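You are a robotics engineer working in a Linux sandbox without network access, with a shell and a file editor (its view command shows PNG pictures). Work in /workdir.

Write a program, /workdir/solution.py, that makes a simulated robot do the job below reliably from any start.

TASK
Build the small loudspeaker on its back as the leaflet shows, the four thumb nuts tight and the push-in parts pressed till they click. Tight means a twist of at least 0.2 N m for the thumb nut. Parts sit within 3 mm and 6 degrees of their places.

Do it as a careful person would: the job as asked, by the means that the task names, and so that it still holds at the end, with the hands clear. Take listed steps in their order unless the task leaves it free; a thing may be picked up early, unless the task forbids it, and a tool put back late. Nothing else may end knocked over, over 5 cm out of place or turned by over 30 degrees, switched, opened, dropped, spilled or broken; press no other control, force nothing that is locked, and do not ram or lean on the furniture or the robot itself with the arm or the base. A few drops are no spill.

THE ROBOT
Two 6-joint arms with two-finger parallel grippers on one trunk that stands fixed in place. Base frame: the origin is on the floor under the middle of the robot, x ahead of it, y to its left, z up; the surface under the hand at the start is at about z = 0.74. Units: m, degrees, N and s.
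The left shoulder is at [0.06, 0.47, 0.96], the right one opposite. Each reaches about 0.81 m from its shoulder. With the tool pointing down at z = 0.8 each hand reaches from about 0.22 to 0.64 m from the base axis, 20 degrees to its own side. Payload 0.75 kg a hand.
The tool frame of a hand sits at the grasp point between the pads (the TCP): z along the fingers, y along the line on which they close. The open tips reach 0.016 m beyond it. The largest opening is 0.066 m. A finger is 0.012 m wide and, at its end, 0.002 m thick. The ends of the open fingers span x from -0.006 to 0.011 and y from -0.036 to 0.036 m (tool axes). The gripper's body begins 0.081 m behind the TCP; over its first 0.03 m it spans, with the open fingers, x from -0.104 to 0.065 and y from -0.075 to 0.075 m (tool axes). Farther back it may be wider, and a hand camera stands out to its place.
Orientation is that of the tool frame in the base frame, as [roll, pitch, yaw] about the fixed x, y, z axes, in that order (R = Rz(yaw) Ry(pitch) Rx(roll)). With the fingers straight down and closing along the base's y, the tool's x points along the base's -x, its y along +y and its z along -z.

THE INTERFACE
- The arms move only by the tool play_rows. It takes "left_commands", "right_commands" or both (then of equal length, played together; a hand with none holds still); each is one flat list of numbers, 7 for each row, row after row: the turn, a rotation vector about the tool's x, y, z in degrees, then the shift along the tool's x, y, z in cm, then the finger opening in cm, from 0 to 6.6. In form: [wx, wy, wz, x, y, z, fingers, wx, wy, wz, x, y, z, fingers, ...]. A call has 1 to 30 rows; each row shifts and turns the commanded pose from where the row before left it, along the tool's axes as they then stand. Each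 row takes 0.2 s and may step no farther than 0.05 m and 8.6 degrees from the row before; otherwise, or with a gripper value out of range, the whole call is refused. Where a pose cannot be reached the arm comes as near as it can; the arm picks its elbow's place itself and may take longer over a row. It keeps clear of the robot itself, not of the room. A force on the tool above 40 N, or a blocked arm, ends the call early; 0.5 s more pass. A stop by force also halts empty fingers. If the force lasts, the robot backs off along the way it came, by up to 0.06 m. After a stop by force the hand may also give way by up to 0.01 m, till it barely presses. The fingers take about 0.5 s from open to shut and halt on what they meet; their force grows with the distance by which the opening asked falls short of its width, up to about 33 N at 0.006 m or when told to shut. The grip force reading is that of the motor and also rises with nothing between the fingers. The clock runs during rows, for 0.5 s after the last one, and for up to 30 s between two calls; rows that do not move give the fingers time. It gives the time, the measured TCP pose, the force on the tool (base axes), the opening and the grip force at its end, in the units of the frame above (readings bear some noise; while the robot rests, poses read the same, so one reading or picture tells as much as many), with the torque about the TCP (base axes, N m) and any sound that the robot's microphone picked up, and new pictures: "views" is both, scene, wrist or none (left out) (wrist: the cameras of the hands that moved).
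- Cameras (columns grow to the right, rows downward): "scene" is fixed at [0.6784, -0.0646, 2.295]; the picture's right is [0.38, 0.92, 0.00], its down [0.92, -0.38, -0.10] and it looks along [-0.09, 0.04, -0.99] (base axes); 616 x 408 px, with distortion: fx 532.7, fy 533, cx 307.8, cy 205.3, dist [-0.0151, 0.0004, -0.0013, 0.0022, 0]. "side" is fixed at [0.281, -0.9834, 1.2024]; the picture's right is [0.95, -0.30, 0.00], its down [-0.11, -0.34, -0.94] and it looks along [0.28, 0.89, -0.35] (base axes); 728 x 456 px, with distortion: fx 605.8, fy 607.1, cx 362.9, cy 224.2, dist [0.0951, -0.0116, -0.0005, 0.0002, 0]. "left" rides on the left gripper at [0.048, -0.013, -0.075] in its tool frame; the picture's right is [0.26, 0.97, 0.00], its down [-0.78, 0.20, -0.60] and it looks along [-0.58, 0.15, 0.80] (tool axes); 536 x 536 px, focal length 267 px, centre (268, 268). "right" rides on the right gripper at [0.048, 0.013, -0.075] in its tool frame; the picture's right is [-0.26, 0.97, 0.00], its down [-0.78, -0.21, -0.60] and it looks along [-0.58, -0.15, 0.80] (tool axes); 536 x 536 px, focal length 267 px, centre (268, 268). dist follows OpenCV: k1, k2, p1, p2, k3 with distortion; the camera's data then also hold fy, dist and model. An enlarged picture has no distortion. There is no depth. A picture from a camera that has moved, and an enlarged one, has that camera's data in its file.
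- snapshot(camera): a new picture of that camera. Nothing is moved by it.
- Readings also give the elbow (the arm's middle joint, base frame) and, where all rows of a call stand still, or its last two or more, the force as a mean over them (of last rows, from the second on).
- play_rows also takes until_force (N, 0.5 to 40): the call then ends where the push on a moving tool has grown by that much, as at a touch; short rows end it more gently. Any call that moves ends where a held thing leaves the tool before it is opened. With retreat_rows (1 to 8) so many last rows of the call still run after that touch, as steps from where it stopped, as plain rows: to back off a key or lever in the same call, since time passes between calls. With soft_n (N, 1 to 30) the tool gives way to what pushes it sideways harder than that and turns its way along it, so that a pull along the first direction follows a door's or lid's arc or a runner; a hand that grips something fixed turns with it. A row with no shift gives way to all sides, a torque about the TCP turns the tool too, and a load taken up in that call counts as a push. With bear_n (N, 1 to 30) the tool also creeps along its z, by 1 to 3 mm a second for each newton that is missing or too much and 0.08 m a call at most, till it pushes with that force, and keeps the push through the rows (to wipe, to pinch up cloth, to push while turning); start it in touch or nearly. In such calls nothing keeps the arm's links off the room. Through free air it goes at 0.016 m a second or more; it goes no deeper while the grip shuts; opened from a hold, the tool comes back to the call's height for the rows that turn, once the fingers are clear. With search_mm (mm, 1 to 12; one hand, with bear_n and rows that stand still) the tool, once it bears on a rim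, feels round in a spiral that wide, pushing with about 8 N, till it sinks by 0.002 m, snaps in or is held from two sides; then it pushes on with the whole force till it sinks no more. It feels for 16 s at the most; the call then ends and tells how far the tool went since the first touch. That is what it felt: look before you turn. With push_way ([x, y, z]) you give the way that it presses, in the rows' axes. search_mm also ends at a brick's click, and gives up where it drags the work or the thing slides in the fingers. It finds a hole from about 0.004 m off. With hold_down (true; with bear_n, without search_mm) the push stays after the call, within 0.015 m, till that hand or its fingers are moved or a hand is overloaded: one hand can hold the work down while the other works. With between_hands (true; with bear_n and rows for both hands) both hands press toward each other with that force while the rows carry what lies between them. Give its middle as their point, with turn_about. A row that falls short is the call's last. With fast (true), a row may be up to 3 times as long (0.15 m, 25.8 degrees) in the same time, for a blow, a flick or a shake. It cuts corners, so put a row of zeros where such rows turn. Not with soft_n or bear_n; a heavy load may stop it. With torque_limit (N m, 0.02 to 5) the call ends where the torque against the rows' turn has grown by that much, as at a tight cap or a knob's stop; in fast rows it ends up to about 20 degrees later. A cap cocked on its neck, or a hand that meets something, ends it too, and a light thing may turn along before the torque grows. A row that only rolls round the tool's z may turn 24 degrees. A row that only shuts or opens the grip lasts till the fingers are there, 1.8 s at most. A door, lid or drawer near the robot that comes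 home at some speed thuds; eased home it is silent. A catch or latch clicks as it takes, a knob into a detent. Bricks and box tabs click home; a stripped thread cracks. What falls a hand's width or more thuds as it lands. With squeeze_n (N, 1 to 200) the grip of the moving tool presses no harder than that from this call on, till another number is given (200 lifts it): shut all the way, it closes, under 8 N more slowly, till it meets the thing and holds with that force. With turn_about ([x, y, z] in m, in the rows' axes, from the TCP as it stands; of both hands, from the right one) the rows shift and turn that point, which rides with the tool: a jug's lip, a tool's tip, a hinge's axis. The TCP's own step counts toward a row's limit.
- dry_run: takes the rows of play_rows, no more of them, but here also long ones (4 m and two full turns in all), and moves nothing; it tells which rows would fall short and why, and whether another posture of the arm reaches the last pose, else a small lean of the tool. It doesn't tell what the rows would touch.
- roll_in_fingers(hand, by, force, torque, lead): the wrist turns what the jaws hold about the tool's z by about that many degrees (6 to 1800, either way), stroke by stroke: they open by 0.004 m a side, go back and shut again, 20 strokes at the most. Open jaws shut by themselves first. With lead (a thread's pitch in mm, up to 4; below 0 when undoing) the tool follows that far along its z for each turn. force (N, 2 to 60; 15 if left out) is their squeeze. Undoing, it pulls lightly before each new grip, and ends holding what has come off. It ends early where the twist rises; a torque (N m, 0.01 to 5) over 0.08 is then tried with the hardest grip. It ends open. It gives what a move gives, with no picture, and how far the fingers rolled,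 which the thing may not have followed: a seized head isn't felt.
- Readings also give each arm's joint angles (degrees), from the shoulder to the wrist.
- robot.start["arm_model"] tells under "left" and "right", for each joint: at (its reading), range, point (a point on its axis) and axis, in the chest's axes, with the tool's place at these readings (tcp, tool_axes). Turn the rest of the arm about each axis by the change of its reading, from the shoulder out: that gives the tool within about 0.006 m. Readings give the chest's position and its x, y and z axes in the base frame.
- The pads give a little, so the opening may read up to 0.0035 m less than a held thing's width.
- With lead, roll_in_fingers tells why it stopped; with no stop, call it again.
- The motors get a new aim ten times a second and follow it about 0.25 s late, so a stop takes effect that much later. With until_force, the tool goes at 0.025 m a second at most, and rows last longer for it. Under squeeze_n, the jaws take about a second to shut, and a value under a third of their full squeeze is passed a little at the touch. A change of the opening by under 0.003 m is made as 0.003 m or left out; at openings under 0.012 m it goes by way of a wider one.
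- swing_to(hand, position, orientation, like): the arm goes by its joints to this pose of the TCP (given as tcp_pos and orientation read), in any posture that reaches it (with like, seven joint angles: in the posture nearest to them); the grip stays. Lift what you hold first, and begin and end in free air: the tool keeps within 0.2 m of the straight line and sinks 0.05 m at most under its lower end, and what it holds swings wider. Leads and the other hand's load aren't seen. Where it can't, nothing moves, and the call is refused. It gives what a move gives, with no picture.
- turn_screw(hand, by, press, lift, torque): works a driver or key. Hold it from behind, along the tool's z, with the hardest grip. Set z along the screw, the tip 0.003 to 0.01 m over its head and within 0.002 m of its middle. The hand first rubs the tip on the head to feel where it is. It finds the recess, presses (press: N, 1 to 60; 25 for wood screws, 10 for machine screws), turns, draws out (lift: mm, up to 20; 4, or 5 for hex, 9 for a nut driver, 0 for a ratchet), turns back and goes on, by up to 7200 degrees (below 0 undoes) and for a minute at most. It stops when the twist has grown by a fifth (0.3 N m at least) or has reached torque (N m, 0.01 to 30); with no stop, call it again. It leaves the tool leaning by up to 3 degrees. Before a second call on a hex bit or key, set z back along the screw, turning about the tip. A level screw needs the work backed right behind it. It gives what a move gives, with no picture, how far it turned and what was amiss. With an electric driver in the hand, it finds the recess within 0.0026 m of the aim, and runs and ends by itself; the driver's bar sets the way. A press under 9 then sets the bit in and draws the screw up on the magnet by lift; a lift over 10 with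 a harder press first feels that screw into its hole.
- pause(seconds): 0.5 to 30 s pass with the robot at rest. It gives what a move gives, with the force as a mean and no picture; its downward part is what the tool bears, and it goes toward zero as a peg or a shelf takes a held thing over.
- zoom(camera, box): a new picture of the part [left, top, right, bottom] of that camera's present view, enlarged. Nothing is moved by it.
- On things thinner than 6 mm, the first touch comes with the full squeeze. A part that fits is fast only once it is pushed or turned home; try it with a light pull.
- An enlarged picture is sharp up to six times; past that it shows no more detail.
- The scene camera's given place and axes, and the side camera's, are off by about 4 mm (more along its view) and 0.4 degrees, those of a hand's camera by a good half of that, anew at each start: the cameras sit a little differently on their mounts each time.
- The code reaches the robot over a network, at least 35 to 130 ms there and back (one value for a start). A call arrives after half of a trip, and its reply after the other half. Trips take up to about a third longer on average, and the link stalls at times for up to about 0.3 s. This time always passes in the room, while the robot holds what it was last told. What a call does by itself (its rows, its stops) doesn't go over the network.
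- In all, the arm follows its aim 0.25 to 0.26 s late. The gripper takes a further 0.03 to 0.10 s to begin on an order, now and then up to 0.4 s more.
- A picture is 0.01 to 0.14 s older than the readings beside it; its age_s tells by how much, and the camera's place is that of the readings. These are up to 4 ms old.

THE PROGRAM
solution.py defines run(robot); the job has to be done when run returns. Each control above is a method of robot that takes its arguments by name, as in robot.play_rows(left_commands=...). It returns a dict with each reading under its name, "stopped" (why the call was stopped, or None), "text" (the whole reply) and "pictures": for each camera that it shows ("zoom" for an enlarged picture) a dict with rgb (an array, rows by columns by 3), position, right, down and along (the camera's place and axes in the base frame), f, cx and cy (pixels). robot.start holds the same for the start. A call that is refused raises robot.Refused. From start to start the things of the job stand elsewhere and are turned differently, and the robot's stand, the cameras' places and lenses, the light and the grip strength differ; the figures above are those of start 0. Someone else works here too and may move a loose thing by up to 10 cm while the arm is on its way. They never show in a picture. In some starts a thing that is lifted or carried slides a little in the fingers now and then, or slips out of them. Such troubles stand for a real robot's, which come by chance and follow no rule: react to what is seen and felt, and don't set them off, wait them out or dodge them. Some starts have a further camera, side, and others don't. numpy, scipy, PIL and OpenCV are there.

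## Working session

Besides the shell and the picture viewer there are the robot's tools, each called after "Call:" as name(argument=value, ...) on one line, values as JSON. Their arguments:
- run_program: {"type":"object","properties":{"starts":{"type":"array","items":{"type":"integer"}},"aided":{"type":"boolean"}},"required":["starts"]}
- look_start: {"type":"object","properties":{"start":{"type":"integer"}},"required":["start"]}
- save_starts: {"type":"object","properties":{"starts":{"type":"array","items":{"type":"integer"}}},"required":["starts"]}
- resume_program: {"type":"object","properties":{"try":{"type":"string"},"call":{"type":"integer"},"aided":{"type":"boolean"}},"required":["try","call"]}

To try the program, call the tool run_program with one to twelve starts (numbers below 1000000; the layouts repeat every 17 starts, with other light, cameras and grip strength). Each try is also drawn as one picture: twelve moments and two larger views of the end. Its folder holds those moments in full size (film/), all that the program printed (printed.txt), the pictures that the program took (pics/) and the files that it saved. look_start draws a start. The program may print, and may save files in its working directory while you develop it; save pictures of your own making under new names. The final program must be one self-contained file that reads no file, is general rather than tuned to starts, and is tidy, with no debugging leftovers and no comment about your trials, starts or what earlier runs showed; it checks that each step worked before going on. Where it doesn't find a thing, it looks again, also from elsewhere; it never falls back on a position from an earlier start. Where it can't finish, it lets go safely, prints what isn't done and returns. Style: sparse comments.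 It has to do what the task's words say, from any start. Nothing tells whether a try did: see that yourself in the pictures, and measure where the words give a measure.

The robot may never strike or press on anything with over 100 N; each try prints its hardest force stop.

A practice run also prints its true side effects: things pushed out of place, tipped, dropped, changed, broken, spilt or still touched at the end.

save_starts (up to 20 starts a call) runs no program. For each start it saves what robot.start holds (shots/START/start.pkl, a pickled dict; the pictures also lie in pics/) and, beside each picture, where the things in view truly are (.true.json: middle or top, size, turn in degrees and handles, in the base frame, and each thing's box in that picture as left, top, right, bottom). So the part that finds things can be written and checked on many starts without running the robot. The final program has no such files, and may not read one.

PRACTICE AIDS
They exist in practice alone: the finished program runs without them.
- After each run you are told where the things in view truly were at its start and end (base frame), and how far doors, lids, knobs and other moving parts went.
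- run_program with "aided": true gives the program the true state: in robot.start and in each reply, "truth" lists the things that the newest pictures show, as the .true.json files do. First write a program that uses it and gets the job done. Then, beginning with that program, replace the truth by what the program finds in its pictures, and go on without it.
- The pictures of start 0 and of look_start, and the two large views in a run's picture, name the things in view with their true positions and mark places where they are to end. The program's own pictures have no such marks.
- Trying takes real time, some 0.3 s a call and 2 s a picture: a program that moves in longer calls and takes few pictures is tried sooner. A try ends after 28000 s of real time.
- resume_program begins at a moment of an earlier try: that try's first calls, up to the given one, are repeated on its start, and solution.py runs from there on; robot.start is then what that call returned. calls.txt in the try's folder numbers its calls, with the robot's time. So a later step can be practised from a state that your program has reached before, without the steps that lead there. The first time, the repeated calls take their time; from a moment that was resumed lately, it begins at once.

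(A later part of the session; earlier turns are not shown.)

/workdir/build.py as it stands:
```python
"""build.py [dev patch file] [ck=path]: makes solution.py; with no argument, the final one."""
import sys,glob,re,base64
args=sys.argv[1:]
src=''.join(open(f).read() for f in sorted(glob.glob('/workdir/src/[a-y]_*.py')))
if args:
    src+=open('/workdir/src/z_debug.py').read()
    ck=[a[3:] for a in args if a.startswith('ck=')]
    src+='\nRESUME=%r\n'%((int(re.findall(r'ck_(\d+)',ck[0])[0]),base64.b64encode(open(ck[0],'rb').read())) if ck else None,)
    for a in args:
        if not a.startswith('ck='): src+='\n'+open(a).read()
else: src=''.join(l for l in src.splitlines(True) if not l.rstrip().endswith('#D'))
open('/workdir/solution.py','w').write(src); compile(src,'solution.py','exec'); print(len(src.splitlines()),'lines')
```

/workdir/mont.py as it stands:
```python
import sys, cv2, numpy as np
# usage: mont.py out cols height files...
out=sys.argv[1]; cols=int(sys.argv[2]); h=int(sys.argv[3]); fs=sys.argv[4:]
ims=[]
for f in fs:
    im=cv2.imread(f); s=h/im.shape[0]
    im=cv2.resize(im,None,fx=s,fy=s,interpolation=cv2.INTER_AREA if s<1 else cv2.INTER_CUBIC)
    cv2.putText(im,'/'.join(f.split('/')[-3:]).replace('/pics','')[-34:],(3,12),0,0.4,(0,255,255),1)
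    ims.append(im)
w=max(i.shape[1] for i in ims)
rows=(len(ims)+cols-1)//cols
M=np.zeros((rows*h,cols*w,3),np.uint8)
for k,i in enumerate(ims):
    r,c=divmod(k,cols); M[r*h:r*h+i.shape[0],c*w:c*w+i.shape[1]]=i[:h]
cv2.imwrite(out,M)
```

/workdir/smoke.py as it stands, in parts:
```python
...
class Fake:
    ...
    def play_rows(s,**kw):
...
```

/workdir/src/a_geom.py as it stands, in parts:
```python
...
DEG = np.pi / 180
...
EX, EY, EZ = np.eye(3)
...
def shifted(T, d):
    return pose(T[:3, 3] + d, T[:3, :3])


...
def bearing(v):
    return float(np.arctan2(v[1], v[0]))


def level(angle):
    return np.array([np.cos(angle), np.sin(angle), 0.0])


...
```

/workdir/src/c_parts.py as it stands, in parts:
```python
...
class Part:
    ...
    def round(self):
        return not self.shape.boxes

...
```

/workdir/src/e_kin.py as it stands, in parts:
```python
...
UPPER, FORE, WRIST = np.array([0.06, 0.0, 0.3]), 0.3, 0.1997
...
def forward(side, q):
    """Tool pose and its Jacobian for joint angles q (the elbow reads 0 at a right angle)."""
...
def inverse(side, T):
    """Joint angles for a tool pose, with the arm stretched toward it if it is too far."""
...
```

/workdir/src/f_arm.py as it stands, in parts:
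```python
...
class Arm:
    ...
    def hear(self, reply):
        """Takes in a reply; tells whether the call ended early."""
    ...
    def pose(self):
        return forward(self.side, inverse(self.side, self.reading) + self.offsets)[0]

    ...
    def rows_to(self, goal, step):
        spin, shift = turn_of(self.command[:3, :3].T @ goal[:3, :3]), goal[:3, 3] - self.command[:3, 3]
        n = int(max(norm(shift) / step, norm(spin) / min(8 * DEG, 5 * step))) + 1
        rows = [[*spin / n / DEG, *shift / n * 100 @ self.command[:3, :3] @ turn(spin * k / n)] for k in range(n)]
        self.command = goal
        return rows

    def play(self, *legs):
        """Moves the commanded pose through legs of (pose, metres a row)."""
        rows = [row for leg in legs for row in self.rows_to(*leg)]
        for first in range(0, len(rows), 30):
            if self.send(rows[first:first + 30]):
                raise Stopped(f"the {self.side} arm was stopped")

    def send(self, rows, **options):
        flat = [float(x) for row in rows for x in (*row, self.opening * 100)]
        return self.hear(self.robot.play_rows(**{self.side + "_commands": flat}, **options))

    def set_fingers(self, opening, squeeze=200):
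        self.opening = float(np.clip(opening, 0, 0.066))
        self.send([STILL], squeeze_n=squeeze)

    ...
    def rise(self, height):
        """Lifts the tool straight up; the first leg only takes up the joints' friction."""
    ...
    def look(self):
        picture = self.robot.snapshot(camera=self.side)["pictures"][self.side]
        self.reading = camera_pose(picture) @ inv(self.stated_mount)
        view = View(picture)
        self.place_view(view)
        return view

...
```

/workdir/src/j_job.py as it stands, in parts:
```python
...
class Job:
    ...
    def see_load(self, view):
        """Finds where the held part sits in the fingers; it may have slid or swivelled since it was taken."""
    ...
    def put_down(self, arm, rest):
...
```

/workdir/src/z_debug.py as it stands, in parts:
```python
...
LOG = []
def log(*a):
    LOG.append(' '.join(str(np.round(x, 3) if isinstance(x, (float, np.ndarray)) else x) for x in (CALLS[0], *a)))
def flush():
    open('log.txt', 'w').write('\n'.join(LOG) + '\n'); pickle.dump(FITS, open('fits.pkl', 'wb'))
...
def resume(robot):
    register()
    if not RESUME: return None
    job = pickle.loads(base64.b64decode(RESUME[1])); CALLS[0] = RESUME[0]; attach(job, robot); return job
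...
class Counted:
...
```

```bash
cd /workdir; cat sim_plan.py dev.py | head -120; cat src/a_geom.py | sed -n 1,110p
```

```text
exec(open('dev.py').read())
log=lambda *a:None
ims=[]
for n in [int(a) for a in sys.argv[1:]] or range(17):
    t0=time.time(); R=FakeRobot(n); arms=[Arm(R,h) for h in HANDS]; B=Bench(arms); B.parts=true_parts(n); cab=B.of_kind('cabinet')[0]
    first=[Part(p.kind,p.pose) for p in B.parts]; goal=B.site(cab); B.reserved=B.swept(cab,goal); out=[]; lines=[(B.reserved,(200,200,0))]
    def move(p,fit):
        o=B.relay(p,fit)
        if o is None: out.append(p.kind+':NONE%d'%len(B.varied_grasps(p))); return False
        g,rest=o; out.append(f'{p.kind}>{g.arm.side[0]}{abs(g.tilt)/DEG:.0f}'+(f'({g.grip.penalty})' if g.grip.penalty else '')); lines.append(([p.place,rest[:3,3]],COL[p.kind])); p.pose=rest; p.visited.append(p.place); return True
    for p in B.in_the_way(B.reserved):
        move(p,list({a for k,s in SEATS if k==p.kind for a in B.fitters(k,goal,np.array(s)*MM)}))
    for k in range(4):
        if norm(offset(goal,cab.pose))<.01: break
        o=B.haul(cab,goal)
        if o is None: out.append('HAUL NONE'); cab.pose=goal; break
        out.append(f'haul:{o[0].arm.side[0]}{len(o[1])}'); cab.pose=o[1][-1]
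    B.reserved=None
    for kind,seat in SEATS:
        seat=np.array(seat)*MM; fit=B.fitters(kind,cab.pose,seat)
        for k in range(5):
            if not B.loose(kind): out.append(kind+' missing'); break
            p=min(B.loose(kind),key=lambda p:B.work_left(p.place,p.pose[:3,2],fit)); g=B.direct(p,cab.pose,seat)
            if g: p.fitted=True; p.seat=B.seat_for(p,g,cab.pose,seat)[1]; p.pose=cab.pose@p.seat; out.append(kind.upper()[:2]+g.arm.side[0]); break
            if not move(p,fit): break
        else: out.append(kind+':LOOP')
        if kind=='baffle' and p.seat is None: p.fitted=True; p.seat=pose(seat); p.pose=cab.pose@p.seat
    print(n,goal[:2,3],round(bearing(goal[:2,0])/DEG),'turn',round(offset(goal,first[[p.kind for p in first].index('cabinet')].pose)[5]/DEG),' '.join(out),round(time.time()-t0),'s')
    ims.append(plan_picture(first+[cab],lines,label=str(n)))
sheet(ims,4)
import pickle,json,glob,os,sys,time
for f in sorted(glob.glob('/workdir/src/[a-z]_*.py')): exec(open(f).read())
np.set_printoptions(precision=2, suppress=True, linewidth=200)
KIND={'speaker cabinet':'cabinet','damping block':'block','speaker baffle':'baffle','crossover board':'board','thumb nut':'nut','woofer':'woofer','tweeter':'tweeter','bass vent':'vent','level knob':'knob'}
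def loadpic(f):
    p=json.load(open(f[:-3]+'json')); p['rgb']=cv2.imread(f)[:,:,::-1].copy(); return p
def truepose(t):
    k=KIND[t['name']]; c=np.array(t['centre'])
    if k=='vent' and t['tilt']>45:
        R=turn(EZ*(t['yaw']+180)*DEG)@turn(EY*t['tilt']*DEG); return pose(c-R[:,2]*.0255,R)
    return flat_pose(c[0],c[1],c[2]-t['size'][2]/2 if k=='baffle' else t['foot_top_z'][0],t['yaw']*DEG)
def draw(v,items,scale=1,crop=None):
    im=cv2.resize(v.rgb.astype(np.uint8)[:,:,::-1],None,fx=scale,fy=scale,interpolation=cv2.INTER_CUBIC).copy()
    U=[]
    for shape,T,others in items:
        P,n,st=v.edges(shape,T,others)
        if len(P)==0: continue
        uv=v.project(apply(T,P))[0]; pl,di=v.candidates(uv,n,st,3,.7); ok=((np.abs(pl)<1.2)*di).max(1)>.2
        U.append((uv+.5)*scale)
        for u,o in zip((uv+.5)*scale-.5,ok): cv2.circle(im,tuple(int(x) for x in u*16),14,(0,255,0) if o else (255,0,255),-1,cv2.LINE_AA,4)
    if crop and not U: return cv2.resize(im,(crop,crop))
    if crop and U:
        U=np.vstack(U); c=(U.min(0)+U.max(0))/2; w=np.ptp(U,axis=0).max()*.6+10
        s=crop/2/w; im=cv2.warpAffine(im,np.array([[s,0,crop/2-s*c[0]],[0,s,crop/2-s*c[1]]]),(crop,crop),flags=cv2.INTER_AREA)
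    return im
def sheet(ims,cols,out='/tmp/m.png'):
    h=max(i.shape[0] for i in ims); w=max(i.shape[1] for i in ims)
    M=np.zeros(((len(ims)+cols-1)//cols*h,cols*w,3),np.uint8)
    for k,i in enumerate(ims): r,c=divmod(k,cols); M[r*h:r*h+i.shape[0],c*w:c*w+i.shape[1]]=i
    cv2.imwrite(out,M)
def tcp(r,h): return pose(r[h+'_tcp_pos'],Rotation.from_euler('xyz',r[h+'_orientation'],degrees=True).as_matrix())
def run_views(d):
    """yield (index, camera name, picture, last reading)"""
    L=pickle.load(open(d+'/log.pkl','rb')); fs=sorted(glob.glob(d+'/pics/*.png')); last=L[0][2]
    J={f:json.load(open(f[:-3]+'json')) for f in fs}
    for i,(n,kw,r) in enumerate(L):
        if 'left_tcp_pos' in r: last=r
        for c,p in r['pictures'].items():
            for f in fs:
                if f.endswith(c+'.png') and np.allclose(J[f]['position'],p['position']) and J[f]['cx']==p['cx'] and J[f]['age_s']==p['age_s']:
                    yield i,kw.get('camera',c),f,last,L[0][2]; break
from scipy.spatial import cKDTree
def bundle(kind,views,poses,cov,iters=(5,5,4,3,2,2),fixed=(),priors=None):
    par=dict(PAR[kind]); keys=[k for k in par if k not in fixed]; par0=dict(par); priors=priors or list(poses)
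    for reach in iters:
        s=make(kind,par); S=[make(kind,{**par,k:par[k]+1e-3}) for k in keys]
        Hs=np.eye(len(keys))*.05; gs=np.array([par0[k]-par[k] for k in keys])*.05; Q=[]
        for i,v in enumerate(views):
            F=v.fit(s,priors[i],cov,start=poses[i],reach=4); T=poses[i]=F.pose; Q.append(F.quality)
            P,n,st=v.edges(s,T)
            if len(P)<8: continue
            X=apply(T,P); pl,di=v.candidates(v.project(X)[0],n,st,int(reach*v.zoom+1),.7*v.zoom**.5)
            vote=di/(1+(pl/(reach*.5*v.zoom))**2)**2; k=vote.argmax(1); rows=np.arange(len(P)); miss=pl[rows,k]; w=vote[rows,k]
            J=v.jacobian(X,T[:3,3],n); eye=apply(inv(T),v.camera[:3,3]); pit=lambda p:4.0*norm(p-eye)/v.f
            idx=cKDTree(s.outline(eye,pit)[0]).query(P)[1]; N0=len(s.outline(eye,pit)[0])
            K=[]
            for s2 in S:
                O=s2.outline(eye,pit)[0]; dP=(O[idx] if len(O)==N0 else O[cKDTree(O).query(P)[1]])-P
                dP[np.linalg.norm(dP,axis=1)>5e-6]=0
                K.append(((dP/1e-3)@T[:3,:3].T*J[:,:3]).sum(1))
            K=np.array(K).T; A=(J.T*w)@J+np.linalg.inv(cov); B=(J.T*w)@K; Ai=np.linalg.inv(A)
            Hs+=(K.T*w)@K-B.T@Ai@B; gs+=K.T@(w*miss)-B.T@Ai@(J.T@(w*miss))
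        d=np.linalg.solve(Hs,gs)
        for k,x in zip(keys,d): par[k]+=np.clip(x,-2,2)
    print(kind,'q',round(np.mean(Q),2),', '.join(f'{k}={par[k]:.2f}' for k in par))
    return par
View.zoom=1
def rect(v,T,z,x0,x1,y0,y1,k=5,grid=10):
    X,Y=np.meshgrid(np.arange(x0,x1,1/k),np.arange(y1,y0,-1/k))
    uv=v.project(apply(T,np.stack([X,Y,0*X+z],-1)*MM))[0].astype(np.float32)
    im=cv2.remap(v.rgb.astype(np.uint8)[:,:,::-1],uv,None,cv2.INTER_CUBIC)
    return im
def gridon(im,x0,x1,y0,y1,k,grid=10):
    for x in range(int(np.ceil(x0/grid))*grid,int(x1),grid):
        for y in range(int(np.ceil(y0/grid))*grid,int(y1),grid): cv2.circle(im,(int((x-x0)*k),int((y1-y)*k)),1,(255,255,0),-1)
        cv2.putText(im,str(x),(int((x-x0)*k)-10,10),0,.35,(255,255,255))
    for y in range(int(np.ceil(y0/grid))*grid,int(y1),grid): cv2.putText(im,str(y),(0,int((y1-y)*k)+4),0,.35,(255,255,255))
    return im
def scene_view(p):
    if 'dist' in p:
        K=np.array([[p['f'],0,p['cx']-.5],[0,p['fy'],p['cy']-.5],[0,0,1]]); K2=K.copy(); K2[1,1]=p['f']
        p=dict(p,rgb=cv2.undistort(p['rgb'],K,np.array(p['dist'],float),None,K2))
    return View(p)

class FakeRobot:
    def __init__(s,n): s.start=pickle.load(open(f'/workdir/shots/{n}/start.pkl','rb'))
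def true_parts(n):
    th={}
    for f in glob.glob(f'/workdir/shots/{n}/pics/*.true.json'):
        for t in json.load(open(f))['things']: th[(t['name'],tuple(t['centre']))]=t
"""Builds the small loudspeaker: board, damping blocks, baffle, thumb nuts, drivers, vents, knob."""
import itertools

import cv2
import numpy as np
from scipy.linalg import block_diag
from scipy.spatial import ConvexHull
from scipy.spatial.transform import Rotation

MM = 0.001
DEG = np.pi / 180
TABLE = 0.74
EX, EY, EZ = np.eye(3)
DOWN = np.diag([-1.0, 1.0, -1.0])
HANDS = ("left", "right")


class Trouble(Exception):
    """A step did not work out."""


class Stopped(Trouble):
    """A move ended early."""


# ---------------------------------------------------------------- geometry

def norm(v):
    return float(np.linalg.norm(v))


def unit(v):
    return v / (np.linalg.norm(v, axis=-1, keepdims=True) + 1e-12)


def wrap(a, period=2 * np.pi):
    return (a + period / 2) % period - period / 2


def turn(v):
    return cv2.Rodrigues(np.asarray(v, float))[0]


def turn_of(R):
    return Rotation.from_matrix(R).as_rotvec()


def pose(p=(0, 0, 0), R=np.eye(3)):
    T = np.eye(4)
    T[:3, :3], T[:3, 3] = R, p
    return T


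def flat_pose(x, y, z, yaw=0.0):
    return pose((x, y, z), turn(EZ * yaw))


def inv(T):
    return pose(-T[:3, :3].T @ T[:3, 3], T[:3, :3].T)


def apply(T, X):
    return np.asarray(X) @ T[:3, :3].T + T[:3, 3]


def nudged(T, x):
    """T shifted by x[:3] and turned about its own origin by x[3:], both along the outer axes."""
    return pose(T[:3, 3] + x[:3], turn(x[3:]) @ T[:3, :3])


def shifted(T, d):
    return pose(T[:3, 3] + d, T[:3, :3])


def offset(T, base):
    return np.r_[T[:3, 3] - base[:3, 3], turn_of(T[:3, :3] @ base[:3, :3].T)]


def bearing(v):
    return float(np.arctan2(v[1], v[0]))


def level(angle):
    return np.array([np.cos(angle), np.sin(angle), 0.0])


def angle_between(a, b):
    return float(np.arccos(np.clip(unit(a) @ unit(b), -1, 1)))


def turn_onto(a, b):
    return turn(unit(np.cross(a, b)) * angle_between(a, b))


def skew(v):
    return np.array([[0, -v[2], v[1]], [v[2], 0, -v[0]], [-v[1], v[0], 0]])


def carry(lever):
    """Turns a nudge about one point into the same nudge about a point that lies lever away."""
    return np.block([[np.eye(3), -skew(lever)], [np.zeros((3, 3)), np.eye(3)]])


def both(R):
    return np.kron(np.eye(2), R)


def spread(*sigmas):
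    """Covariance of a pose from three sigmas in mm and three in degrees."""
    return np.diag(np.square(np.array(sigmas) * [MM, MM, MM, DEG, DEG, DEG]))
```

```bash
cd /workdir; cat > x7.py <<'E'

def run(robot):
    robot = Counted(robot); job = resume(robot); arm = job.arms[1]
    arm.hear(robot.start); arm.command = arm.reading
    def at(q):
        W = forward(arm.side, q)[0]; R = arm.command[:3, :3]
        return pose(W[:3, 3] - WRIST * W[:3, 2] + WRIST * R[:, 2], R)
    def go(q, tag):
        rows = arm.rows_to(at(q), 0.012)
        stopped = arm.send(rows)
        log(tag, stopped, (q / DEG).round(1), (inverse(arm.side, arm.reading) / DEG).round(1))
    try:
        q = inverse(arm.side, arm.reading); log(q / DEG)
        by = -45 * DEG - q[2]
        go(q + np.radians([0, -4, -1.5, 0, 0, 0]), 'lead')
        go(q + np.radians([0, -7, -1.5, 0, 0, 0]), 'up')
        go(q + np.radians([0, -7, -1.5, 0, 0, 0]) - np.r_[0, by / 2, 0, 0, 0, 0], 'up')
        q = inverse(arm.side, arm.reading)
        go(q + np.radians([0, -0.7, 0, 0, 0, 0]), 'relax')
        go(q + np.radians([0, -0.7, 0, 0, 0, 0]) + np.r_[0, 0, by / 2, 0, 0, 0], 'bend')
        go(q + np.radians([0, -0.7, 0, 0, 0, 0]) + np.r_[0, 0, by, 0, 0, 0], 'bend')
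        for k in range(4):
            q = inverse(arm.side, arm.command)
            go(q + np.radians([0, -3, 5, 0, 0, 0]), 'both')
    except Exception: log(traceback.format_exc())
    flush(); print('\n'.join(l[:150] for l in LOG))
E
python3 build.py x7.py ck=runs/024_start62/ck_105.pkl
```

```text
1894 lines
```

Call:
resume_program(try="024_start62", call=101)

```text
start 62: the program ran to its end; ended at 164 s after 10 calls; force stops 3, the hardest at 40 N; side effects: monitor baffle is still touched; picture: runs/025_start62/film.png
truly, at the start (base frame, m): speaker cabinet middle [0.431, 0.052, 0.785], turned -51.0 degrees; damping block middle [0.466, 0.467, 0.752], turned 46.0 degrees; damping block middle [0.717, 0.387, 0.752], turned 71.0 degrees; speaker baffle middle [0.729, -0.353, 0.763], turned 111.0 degrees; crossover board middle [0.648, 0.135, 0.752], turned 93.0 degrees; thumb nut middle [0.515, -0.296, 0.747], turned 173.0 degrees; thumb nut middle [0.424, -0.217, 0.747], turned 143.0 degrees; thumb nut middle [0.448, -0.151, 0.747], turned -59.0 degrees; thumb nut middle [0.637, -0.094, 0.747], turned 120.0 degrees; woofer middle [0.538, 0.314, 0.775], turned -108.0 degrees; tweeter middle [0.691, 0.463, 0.756], turned -170.0 degrees; bass vent middle [0.319, 0.299, 0.755], turned -55.0 degrees; bass vent middle [0.38, 0.39, 0.755], turned -140.0 degrees; level knob middle [0.527, -0.178, 0.749], turned -157.0 degrees; baffle rest middle [0.646, -0.27, 0.747], turned -86.0 degrees
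truly, at the end (base frame, m): speaker cabinet middle [0.299, 0.052, 0.785], turned -88.0 degrees; damping block middle [0.466, 0.467, 0.752], turned 46.0 degrees; damping block middle [0.717, 0.387, 0.752], turned 71.0 degrees; speaker baffle middle [0.722, -0.435, 0.761], turned 118.0 degrees; crossover board middle [0.648, 0.135, 0.752], turned 93.0 degrees; thumb nut middle [0.515, -0.296, 0.747], turned 173.0 degrees; thumb nut middle [0.424, -0.217, 0.747], turned 143.0 degrees; thumb nut middle [0.448, -0.151, 0.747], turned -59.0 degrees; thumb nut middle [0.637, -0.094, 0.747], turned 120.0 degrees; woofer middle [0.538, 0.314, 0.775], turned -108.0 degrees; tweeter middle [0.691, 0.463, 0.756], turned -170.0 degrees; bass vent middle [0.319, 0.299, 0.755], turned -55.0 degrees; bass vent middle [0.38, 0.39, 0.755], turned -140.0 degrees; level knob middle [0.527, -0.178, 0.749], turned -157.0 degrees; baffle rest middle [0.609, -0.278, 0.749], turned -88.0 degrees; white mini plug middle [0.667, -0.714, 0.746], turned -90.0 degrees
105 call r 152.8 [ 738.  -335.   773.8] 53.9 [16.0, 3.0, -2.0] 0.14 155.9 stops so far: 1, the hardest at 40 N stopped in row 6 (right hand): the forc
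105 [  8.436  67.157 -51.967  14.029  44.731 155.948]
106 call r 154.4 [ 728.4 -335.9  782. ] 53.7 [1.8, 1.3, -13.3] -0.07 157.9 stops so far: 1, the hardest at 40 N
106 lead False [  8.4  63.2 -53.5  14.   44.7 155.9] [  8.5  66.  -52.3  13.   49.5 158. ]
107 call r 155.6 [ 725.8 -336.9  779.2] 53.5 [17.2, 1.5, -1.2] -0.09 158.0 stops so far: 2, the hardest at 40 N stopped in row 3 (right hand): the for
107 up True [  8.4  60.2 -53.5  14.   44.7 155.9] [  8.5  66.1 -52.3  12.7  50.3 158. ]
108 call r 157.4 [ 710.3 -339.2  780. ] 52.8 [7.2, 1.8, -1.0] 0.08 158.4 stops so far: 3, the hardest at 40 N stopped in row 7 (right hand): the force
108 up True [  8.4  56.7 -53.5  14.   44.7 155.9] [  8.4  64.7 -50.8  12.   54.5 158.5]
109 call r 158.2 [ 710.3 -339.2  780. ] 52.8 [19.1, 3.0, -3.4] -0.06 158.4 stops so far: 3, the hardest at 40 N
109 relax False [  8.4  64.  -50.8  12.   54.5 158.5] [  8.4  64.7 -50.8  12.   54.5 158.5]
110 call r 159.2 [ 710.2 -339.1  777.5] 52.8 [25.3, 2.7, 4.2] 0.03 157.7 stops so far: 3, the hardest at 40 N
110 bend False [  8.4  64.  -47.3  12.   54.5 158.5] [  8.4  63.7 -48.   12.5  51.7 157.7]
111 call r 160.2 [ 710.5 -339.1  776.7] 52.8 [21.4, 2.0, 10.6] 0.03 156.7 stops so far: 3, the hardest at 40 N
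111 bend False [  8.4  64.  -43.8  12.   54.5 158.5] [  8.4  62.4 -44.7  13.2  48.1 156.8]
112 call r 161.0 [ 703.4 -340.   776.9] 52.8 [26.9, 3.4, 6.6] 0.21 155.5 stops so far: 3, the hardest at 40 N
112 both False [  8.4  61.  -38.8  13.1  48.4 156.7] [  8.4  60.1 -40.2  13.8  45.8 155.6]
113 call r 161.8 [ 691.9 -342.   777.1] 52.8 [24.9, 2.7, 4.2] 0.26 154.5 stops so far: 3, the hardest at 40 N
113 both False [  8.4  58.  -33.8  13.5  46.5 156.1] [  8.4  57.4 -34.8  14.2  43.8 154.5]
114 call r 162.6 [ 680.1 -343.8  777.2] 52.8 [22.9, 4.2, 2.8] 0.23 153.7 stops so far: 3, the hardest at 40 N
114 both False [  8.4  55.  -28.8  14.   44.5 155.4] [  8.4  54.8 -29.8  14.7  41.9 153.8]
115 call r 163.5 [ 666.7 -345.8  777.3] 52.8 [23.7, 2.5, 0.6] 0.24 152.9 stops so far: 3, the hardest at 40 N
115 both False [  8.4  52.  -23.8  14.5  42.6 154.7] [  8.4  52.2 -24.8  15.2  40.1 153.1]
```

```bash
cd /workdir; ls runs/025_start62/film runs/024_start62/pics | tail -24; python3 mont.py /tmp/m.png 2 520 runs/025_start62/film/$(ls runs/025_start62/film | sed -n 1p) runs/025_start62/film/$(ls runs/025_start62/film | tail -1) runs/024_start62/survey_94.png $(ls runs/024_start62/pics/*right.png | tail -1)
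```

```text
108_zoom.json
108_zoom.png
109_zoom.json
109_zoom.png
110_zoom.json
110_zoom.png
111_zoom.json
111_zoom.png
116_right.json
116_right.png

runs/025_start62/film:
00_0s.png
01_17s.png
02_28s.png
03_51s.png
04_62s.png
05_82s.png
06_88s.png
07_99s.png
08_110s.png
09_125s.png
10_149s.png
11_164s.png
```

View /tmp/m.png

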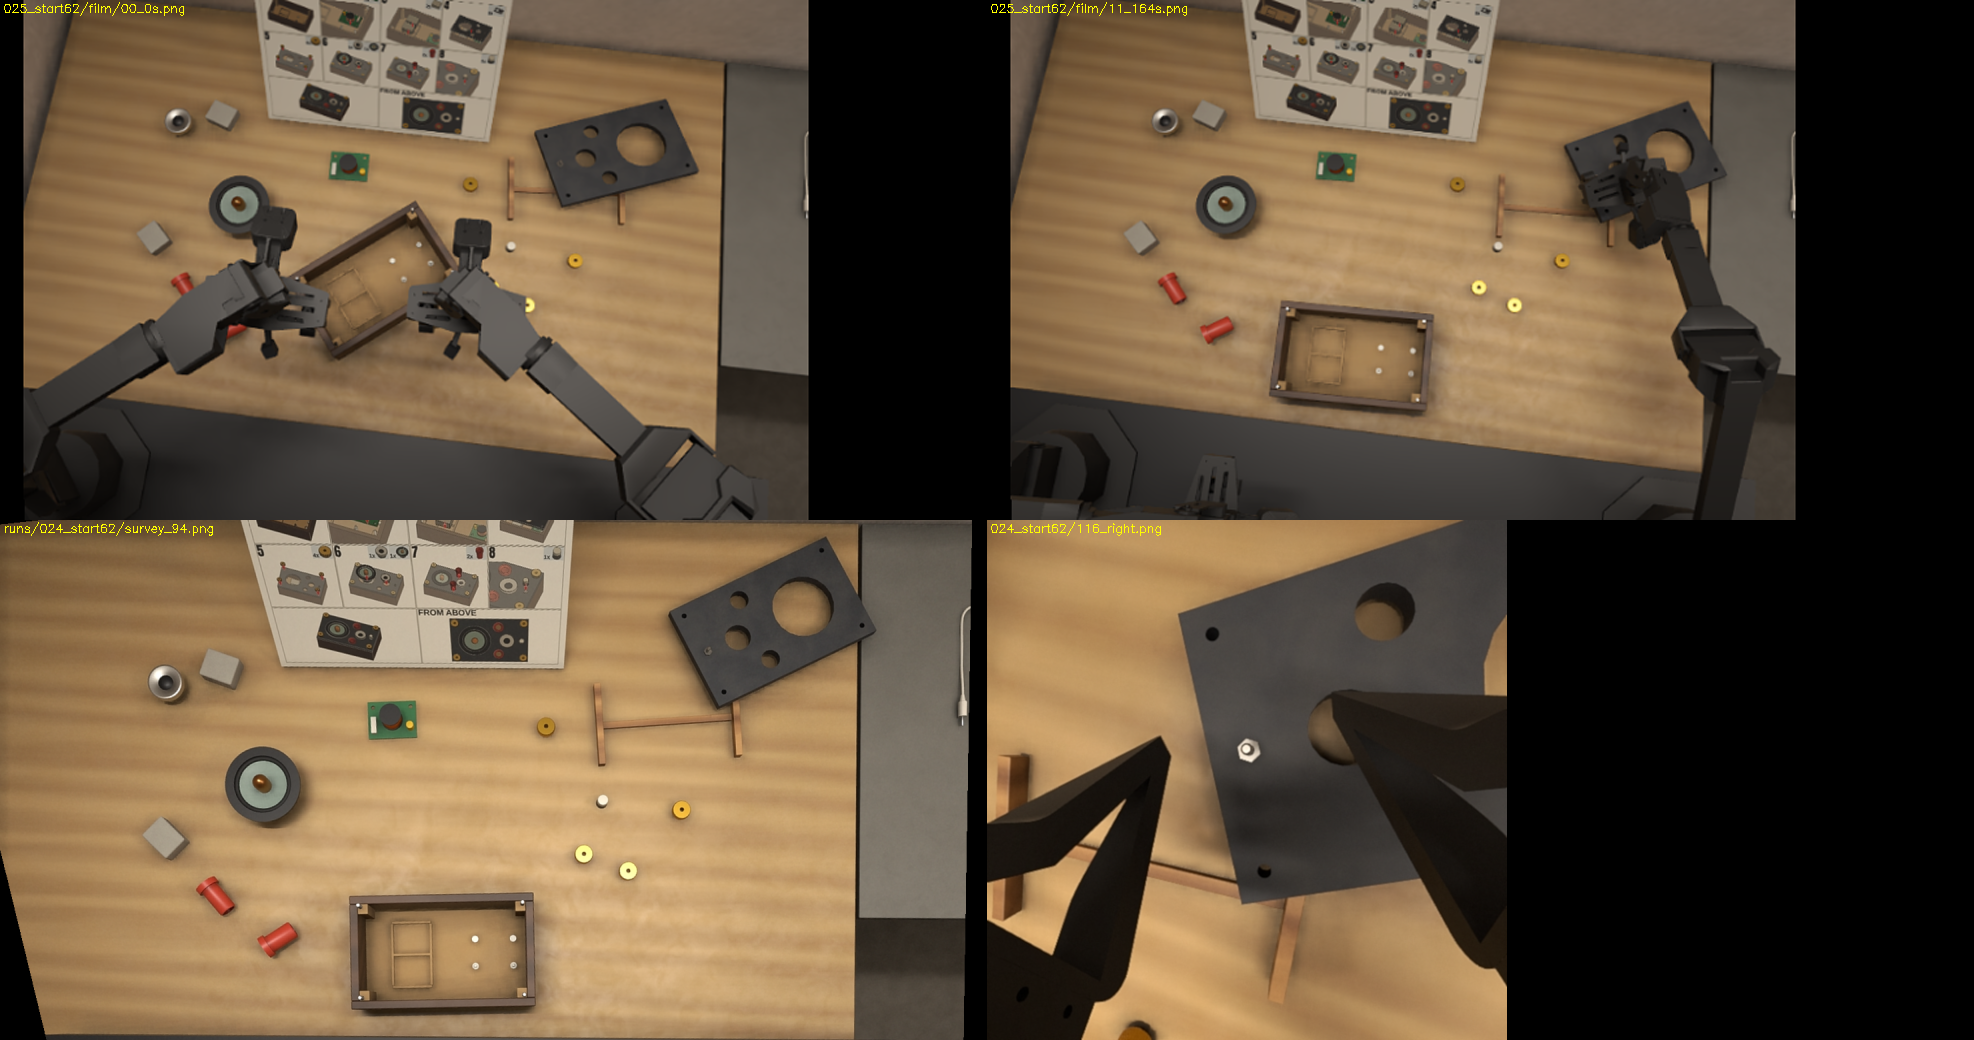

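```bash
cd /workdir; cat > x7.py <<'E'

def run(robot):
    robot = Counted(robot); job = resume(robot); arm = job.arms[1]
    arm.hear(robot.start); arm.command = arm.reading
    def at(q):
        W = forward(arm.side, q)[0]; R = arm.command[:3, :3]
        return pose(W[:3, 3] - WRIST * W[:3, 2] + WRIST * R[:, 2], R)
    def go(q, tag, step=0.003):
        rows = arm.rows_to(at(q), step)
        stopped = arm.send(rows[:30])
        log(tag, len(rows), stopped, (q / DEG).round(1), (inverse(arm.side, arm.reading) / DEG).round(1))
    try:
        q = inverse(arm.side, arm.reading); log(q / DEG)
        go(q + np.radians([0, -3, -1.5, 0, 0, 0]), 'lead', 0.012)
        go(q + np.radians([0, -6, -1.5, 0, 0, 0]), 'up')
        go(q + np.radians([0, -9, -1.5, 0, 0, 0]), 'up', 0.006)
        for k in range(5):
            q = inverse(arm.side, arm.command)
            go(q + np.radians([0, -3, 5, 0, 0, 0]), 'both', 0.002)
    except Exception: log(traceback.format_exc())
    flush(); print('\n'.join(l[:100] for l in LOG))
E
python3 build.py x7.py ck=runs/024_start62/ck_105.pkl
```

```text
1889 lines
```

Call:
resume_program(try="024_start62", call=101)

```text
start 62: the program ran to its end; ended at 168 s after 8 calls; force stops 3, the hardest at 40 N; side effects: monitor baffle is still touched; picture: runs/026_start62/film.png
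truly, at the start (base frame, m): speaker cabinet middle [0.431, 0.052, 0.785], turned -51.0 degrees; damping block middle [0.466, 0.467, 0.752], turned 46.0 degrees; damping block middle [0.717, 0.387, 0.752], turned 71.0 degrees; speaker baffle middle [0.729, -0.353, 0.763], turned 111.0 degrees; crossover board middle [0.648, 0.135, 0.752], turned 93.0 degrees; thumb nut middle [0.515, -0.296, 0.747], turned 173.0 degrees; thumb nut middle [0.424, -0.217, 0.747], turned 143.0 degrees; thumb nut middle [0.448, -0.151, 0.747], turned -59.0 degrees; thumb nut middle [0.637, -0.094, 0.747], turned 120.0 degrees; woofer middle [0.538, 0.314, 0.775], turned -108.0 degrees; tweeter middle [0.691, 0.463, 0.756], turned -170.0 degrees; bass vent middle [0.319, 0.299, 0.755], turned -55.0 degrees; bass vent middle [0.38, 0.39, 0.755], turned -140.0 degrees; level knob middle [0.527, -0.178, 0.749], turned -157.0 degrees; baffle rest middle [0.646, -0.27, 0.747], turned -86.0 degrees
truly, at the end (base frame, m): speaker cabinet middle [0.299, 0.052, 0.785], turned -88.0 degrees; damping block middle [0.466, 0.467, 0.752], turned 46.0 degrees; damping block middle [0.717, 0.387, 0.752], turned 71.0 degrees; speaker baffle middle [0.718, -0.436, 0.765], turned 117.0 degrees; crossover board middle [0.648, 0.135, 0.752], turned 93.0 degrees; thumb nut middle [0.515, -0.296, 0.747], turned 173.0 degrees; thumb nut middle [0.424, -0.217, 0.747], turned 143.0 degrees; thumb nut middle [0.448, -0.151, 0.747], turned -59.0 degrees; thumb nut middle [0.637, -0.094, 0.747], turned 120.0 degrees; woofer middle [0.538, 0.314, 0.775], turned -108.0 degrees; tweeter middle [0.691, 0.463, 0.756], turned -170.0 degrees; bass vent middle [0.319, 0.299, 0.755], turned -55.0 degrees; bass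 vent middle [0.38, 0.39, 0.755], turned -140.0 degrees; level knob middle [0.527, -0.178, 0.749], turned -157.0 degrees; baffle rest middle [0.647, -0.271, 0.747], turned -90.0 degrees; white mini plug middle [0.667, -0.714, 0.746], turned -90.0 degrees
105 call r 152.8 [ 738.  -335.   773.8] 53.9 [16.0, 3.0, -2.0] 0.14 155.9 stops so far: 1, the harde
105 [  8.436  67.157 -51.967  14.029  44.731 155.948]
106 call r 154.2 [ 730.3 -335.8  778.2] 53.7 [-2.0, 0.9, -11.3] -0.05 157.3 stops so far: 1, the har
106 lead 4 False [  8.4  64.2 -53.5  14.   44.7 155.9] [  8.5  66.5 -52.4  13.2  48.5 157.3]
107 call r 156.9 [ 725.4 -337.3  776.9] 53.5 [24.2, 2.5, 0.9] 0.02 157.6 stops so far: 2, the hardes
107 up 11 True [  8.4  61.2 -53.5  14.   44.7 155.9] [  8.5  66.5 -52.8  12.5  50.6 157.6]
108 call r 159.2 [ 714.9 -338.3  779.9] 52.8 [16.7, 2.5, -1.2] 0.03 158.2 stops so far: 3, the harde
108 up 15 True [  8.4  58.2 -53.5  14.   44.7 155.9] [  8.5  65.1 -51.4  12.2  53.5 158.2]
109 call r 160.8 [ 708.7 -339.8  778. ] 52.6 [29.7, 4.2, -3.5] 0.18 157.2 stops so far: 3, the harde
109 both 5 False [  8.5  62.1 -46.4  12.2  53.5 158.2] [  8.5  63.2 -47.3  12.3  51.5 157.3]
110 call r 162.3 [ 698.4 -341.1  778.3] 52.6 [28.7, 4.1, -6.1] 0.19 156.7 stops so far: 3, the harde
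110 both 5 False [  8.5  59.1 -41.4  12.6  51.5 157.7] [  8.5  60.4 -41.7  12.8  49.4 156.7]
111 call r 164.1 [ 687.3 -342.7  778.8] 52.6 [28.3, 4.1, -7.2] 0.17 156.1 stops so far: 3, the harde
111 both 6 False [  8.5  56.1 -36.4  12.9  49.6 157.1] [  8.5  57.7 -36.6  13.1  47.6 156.2]
112 call r 165.9 [ 676.1 -343.8  780.3] 52.6 [26.5, 3.4, -8.4] 0.17 156.0 stops so far: 3, the harde
112 both 6 False [  8.5  53.1 -31.4  13.3  47.6 156.5] [  8.5  55.1 -31.8  13.7  46.  156.1]
113 call r 167.9 [ 664.5 -345.4  783.5] 52.6 [25.6, 3.4, -10.0] 0.08 155.9 stops so far: 3, the hard
113 both 7 False [  8.5  50.1 -26.4  13.8  45.7 155.8] [  8.5  52.4 -27.   14.2  44.3 155.8]
```

```bash
cd /workdir; cat > x7.py <<'E'

def run(robot):
    robot = Counted(robot); job = resume(robot); arm = job.arms[1]
    arm.hear(robot.start); arm.command = arm.reading
    try:
        inward = -level(bearing(arm.pose[:3, 3] - arm.shoulder))
        arm.play((shifted(arm.command, 0.035 * inward + 0.012 * EZ), 0.003))
        log((inverse(arm.side, arm.reading) / DEG).round(1))
        arm.rise(0.03)
        log((inverse(arm.side, arm.reading) / DEG).round(1))
        job.see_load(arm.look())
        job.put_down(arm, shifted(arm.origin, (-0.25, 0, -0.008)))
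    except Exception: log(traceback.format_exc()[-400:])
    flush(); print('\n'.join(l[:130] for l in LOG))
E
python3 build.py x7.py ck=runs/024_start62/ck_105.pkl
```

```text
1882 lines
```

Call:
resume_program(try="024_start62", call=101)

```text
start 62: the program ran to its end; ended at 158 s after 2 calls; force stops 2, the hardest at 40 N; side effects: monitor baffle is still touched; picture: runs/027_start62/film.png
truly, at the start (base frame, m): speaker cabinet middle [0.431, 0.052, 0.785], turned -51.0 degrees; damping block middle [0.466, 0.467, 0.752], turned 46.0 degrees; damping block middle [0.717, 0.387, 0.752], turned 71.0 degrees; speaker baffle middle [0.729, -0.353, 0.763], turned 111.0 degrees; crossover board middle [0.648, 0.135, 0.752], turned 93.0 degrees; thumb nut middle [0.515, -0.296, 0.747], turned 173.0 degrees; thumb nut middle [0.424, -0.217, 0.747], turned 143.0 degrees; thumb nut middle [0.448, -0.151, 0.747], turned -59.0 degrees; thumb nut middle [0.637, -0.094, 0.747], turned 120.0 degrees; woofer middle [0.538, 0.314, 0.775], turned -108.0 degrees; tweeter middle [0.691, 0.463, 0.756], turned -170.0 degrees; bass vent middle [0.319, 0.299, 0.755], turned -55.0 degrees; bass vent middle [0.38, 0.39, 0.755], turned -140.0 degrees; level knob middle [0.527, -0.178, 0.749], turned -157.0 degrees; baffle rest middle [0.646, -0.27, 0.747], turned -86.0 degrees
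truly, at the end (base frame, m): speaker cabinet middle [0.299, 0.052, 0.785], turned -88.0 degrees; damping block middle [0.466, 0.467, 0.752], turned 46.0 degrees; damping block middle [0.717, 0.387, 0.752], turned 71.0 degrees; speaker baffle middle [0.753, -0.431, 0.761], turned 117.0 degrees; crossover board middle [0.648, 0.135, 0.752], turned 93.0 degrees; thumb nut middle [0.515, -0.296, 0.747], turned 173.0 degrees; thumb nut middle [0.424, -0.217, 0.747], turned 143.0 degrees; thumb nut middle [0.448, -0.151, 0.747], turned -59.0 degrees; thumb nut middle [0.637, -0.094, 0.747], turned 120.0 degrees; woofer middle [0.538, 0.314, 0.775], turned -108.0 degrees; tweeter middle [0.691, 0.463, 0.756], turned -170.0 degrees; bass vent middle [0.319, 0.299, 0.755], turned -55.0 degrees; bass vent middle [0.38, 0.39, 0.755], turned -140.0 degrees; level knob middle [0.527, -0.178, 0.749], turned -157.0 degrees; baffle rest middle [0.632, -0.269, 0.747], turned -96.0 degrees; white mini plug middle [0.667, -0.714, 0.746], turned -90.0 degrees
105 call r 152.8 [ 738.  -335.   773.8] 53.9 [16.0, 3.0, -2.0] 0.14 155.9 stops so far: 1, the hardest at 40 N stopped in row 6 (r
106 call r 156.0 [ 701.8 -340.7  773.6] 53.9 [24.9, 4.7, -7.2] 0.23 151.2 stops so far: 1, the hardest at 40 N
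106 [  8.4  57.  -31.4  17.   35.4 151.2]
107 call r 157.7 [ 698.8 -340.4  775.8] 53.7 [10.8, 0.4, -1.6] 0.0 152.0 stops so far: 2, the hardest at 40 N stopped in row 5 (ri
107 e 1877, in run
    arm.rise(0.03)
    ~~~~~~~~^^^^^^
  File "solution.py", line 689, in rise
    self.play((self.aim(here, sel
```

```bash
cd /workdir; grep -B1 " rise " runs/024_start62/log.txt | grep -A1 "call r" | cut -c1-90 | head -12; cat > x7.py <<'E'

def run(robot):
    robot = Counted(robot); job = resume(robot); arm = job.arms[1]
    arm.hear(robot.start); arm.command = arm.reading
    try:
        q = inverse(arm.side, arm.reading)
        def go(d):
            rows = arm.rows_to(forward('right', q + np.radians(d))[0], 0.004)
            r = robot.play_rows(right_commands=[float(x) for row in rows for x in (*row, arm.opening * 100)]); st = arm.hear(r); LOG.pop()
            log(d, st, ((inverse(arm.side, arm.reading) - q) / DEG).round(1), r['right_ft_force'], r['right_ft_torque'], r['right_finger_gap'])
            return st
        for k in range(1, 9):
            if go([0, -0.8 * k, -0.15 * k, 0, 0, 0]): break
        arm.set_fingers(0.066); arm.load = None
        q = inverse(arm.side, arm.reading)
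        for k in range(1, 9):
            if go([0, -0.8 * k, -0.1 * k, 0, 0, 0]): break
    except Exception: log(traceback.format_exc()[-400:])
    flush(); print('\n'.join(l[:150] for l in LOG))
E
python3 build.py x7.py ck=runs/024_start62/ck_105.pkl
```

```text
65 call r 95.7 [301.  -68.1 859.2] 37.8 [-1.1, -1.8, -7.8] -0.04 61.3
65 rise [-0.2 -1.2 -1.7] [-0.3 0.1 -0.1]
--
87 call r 126.2 [ 691.2 -253.8  848.5] 65.8 [-2.4, -0.2, -6.3] 0.01 -2.3
87 rise [-0.2 -0.3 3.3] [-0.1 -0.0 0.1]
1887 lines
```

Call:
resume_program(try="024_start62", call=101)

```text
start 62: the program ran to its end; ended at 169 s after 13 calls; force stops 2, the hardest at 40 N; side effects: none; picture: runs/028_start62/film.png
truly, at the start (base frame, m): speaker cabinet middle [0.431, 0.052, 0.785], turned -51.0 degrees; damping block middle [0.466, 0.467, 0.752], turned 46.0 degrees; damping block middle [0.717, 0.387, 0.752], turned 71.0 degrees; speaker baffle middle [0.729, -0.353, 0.763], turned 111.0 degrees; crossover board middle [0.648, 0.135, 0.752], turned 93.0 degrees; thumb nut middle [0.515, -0.296, 0.747], turned 173.0 degrees; thumb nut middle [0.424, -0.217, 0.747], turned 143.0 degrees; thumb nut middle [0.448, -0.151, 0.747], turned -59.0 degrees; thumb nut middle [0.637, -0.094, 0.747], turned 120.0 degrees; woofer middle [0.538, 0.314, 0.775], turned -108.0 degrees; tweeter middle [0.691, 0.463, 0.756], turned -170.0 degrees; bass vent middle [0.319, 0.299, 0.755], turned -55.0 degrees; bass vent middle [0.38, 0.39, 0.755], turned -140.0 degrees; level knob middle [0.527, -0.178, 0.749], turned -157.0 degrees; baffle rest middle [0.646, -0.27, 0.747], turned -86.0 degrees
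truly, at the end (base frame, m): speaker cabinet middle [0.299, 0.052, 0.785], turned -88.0 degrees; damping block middle [0.466, 0.467, 0.752], turned 46.0 degrees; damping block middle [0.717, 0.387, 0.752], turned 71.0 degrees; speaker baffle middle [0.792, -0.425, 0.761], turned 116.0 degrees; crossover board middle [0.648, 0.135, 0.752], turned 93.0 degrees; thumb nut middle [0.515, -0.296, 0.747], turned 173.0 degrees; thumb nut middle [0.424, -0.217, 0.747], turned 143.0 degrees; thumb nut middle [0.448, -0.151, 0.747], turned -59.0 degrees; thumb nut middle [0.637, -0.094, 0.747], turned 120.0 degrees; woofer middle [0.538, 0.314, 0.775], turned -108.0 degrees; tweeter middle [0.691, 0.463, 0.756], turned -170.0 degrees; bass vent middle [0.319, 0.299, 0.755], turned -55.0 degrees; bass vent middle [0.38, 0.39, 0.755], turned -140.0 degrees; level knob middle [0.527, -0.178, 0.749], turned -157.0 degrees; baffle rest middle [0.649, -0.274, 0.747], turned -86.0 degrees; white mini plug middle [0.667, -0.714, 0.746], turned -90.0 degrees
105 call r 152.8 [ 738.  -335.   773.8] 53.9 [16.0, 3.0, -2.0] 0.14 155.9 stops so far: 1, the hardest at 40 N stopped in row 6 (right hand): the forc
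106 [0, -0.8, -0.15, 0, 0, 0] False [ 0.  -0.1 -0.   0.5 -0.   0.4] [14.6, 3.5, -4.8] [0.1, 0.33, 0.01] 0.054
107 [0, -1.6, -0.3, 0, 0, 0] False [ 0.  -0.  -0.4  0.2  0.2  0.5] [17.1, 1.3, -5.9] [0.1, 0.44, 0.1] 0.054
108 [0, -2.4000000000000004, -0.44999999999999996, 0, 0, 0] False [-0.  -0.3 -0.2  0.4  0.3  0.4] [-9.1, -1.0, -6.9] [0.25, -0.1, -0.06] 0.054
109 [0, -3.2, -0.6, 0, 0, 0] True [ 0.  -0.1 -0.1  0.5 -0.   0.5] [15.6, 2.1, -2.7] [0.14, 0.48, 0.13] 0.054
110 call r 159.0 [ 739.7 -333.8  776.5] 65.8 [15.1, 2.1, -2.0] 0.05 156.2 stops so far: 2, the hardest at 40 N
111 [0, -0.8, -0.1, 0, 0, 0] False [ 0.  -0.3 -0.4  0.1  0.1 -0. ] [10.2, 1.8, -1.6] [-0.09, 0.33, 0.08] 0.066
112 [0, -1.6, -0.2, 0, 0, 0] False [-0.  -0.2 -0.4  0.1  0.  -0.2] [10.9, 2.4, -5.9] [0.06, -0.13, -0.04] 0.066
113 [0, -2.4000000000000004, -0.30000000000000004, 0, 0, 0] False [-0.  -0.5 -0.3  0.2  0.1 -0.2] [5.3, 1.2, -5.5] [-0.05, 0.23, 0.04] 0.066
114 [0, -3.2, -0.4, 0, 0, 0] False [ 0.  -1.4 -0.6  0.   0.2 -0.2] [0.2, 0.3, -7.4] [0.11, -0.26, -0.06] 0.066
115 [0, -4.0, -0.5, 0, 0, 0] False [-0.  -2.7 -0.3 -0.1 -0.4 -0.1] [14.0, 0.6, -5.7] [0.01, 0.04, 0.06] 0.066
116 [0, -4.800000000000001, -0.6000000000000001, 0, 0, 0] False [-0.  -3.4 -0.4 -0.1 -0.3  0. ] [24.3, 3.0, -4.0] [0.03, 0.36, 0.06] 0.066
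117 [0, -5.6000000000000005, -0.7000000000000001, 0, 0, 0] False [-0.  -4.  -0.5  0.1 -0.2 -0.1] [6.6, 0.3, -6.0] [0.06, -0.29, -0.09] 0.066
118 [0, -6.4, -0.8, 0, 0, 0] False [-0.  -4.7 -0.7  0.  -0.1 -0.2] [27.4, 2.9, -4.8] [-0.11, 0.3, 0.06] 0.066
```

```bash
cd /workdir; cat > x7.py <<'E'

def run(robot):
    robot = Counted(robot); job = resume(robot); arm = job.arms[1]
    arm.hear(robot.start); arm.command = arm.reading
    try:
        inward = -level(bearing(arm.pose[:3, 3] - arm.shoulder))
        arm.play((shifted(arm.command, 0.035 * inward + 0.012 * EZ), 0.003))
        q = inverse(arm.side, arm.reading)
        def go(d):
            rows = arm.rows_to(forward('right', q + np.radians(d))[0], 0.004)
            r = robot.play_rows(right_commands=[float(x) for row in rows for x in (*row, arm.opening * 100)]); st = arm.hear(r); LOG.pop()
            log(np.round(d, 1), st, ((inverse(arm.side, arm.reading) - q) / DEG).round(1), r['right_ft_force'], r['right_ft_torque'], r['right_finger_gap'])
            return st
        for k in range(2, 12):
            if go([0, -0.8 * k, max(-1.3, -0.3 * k), 0, 0, 0]): break
        job.see_load(arm.look())
    except Exception: log(traceback.format_exc()[-400:])
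    flush(); print('\n'.join(l[:150] for l in LOG))
E
python3 build.py x7.py ck=runs/024_start62/ck_105.pkl
```

```text
1886 lines
```

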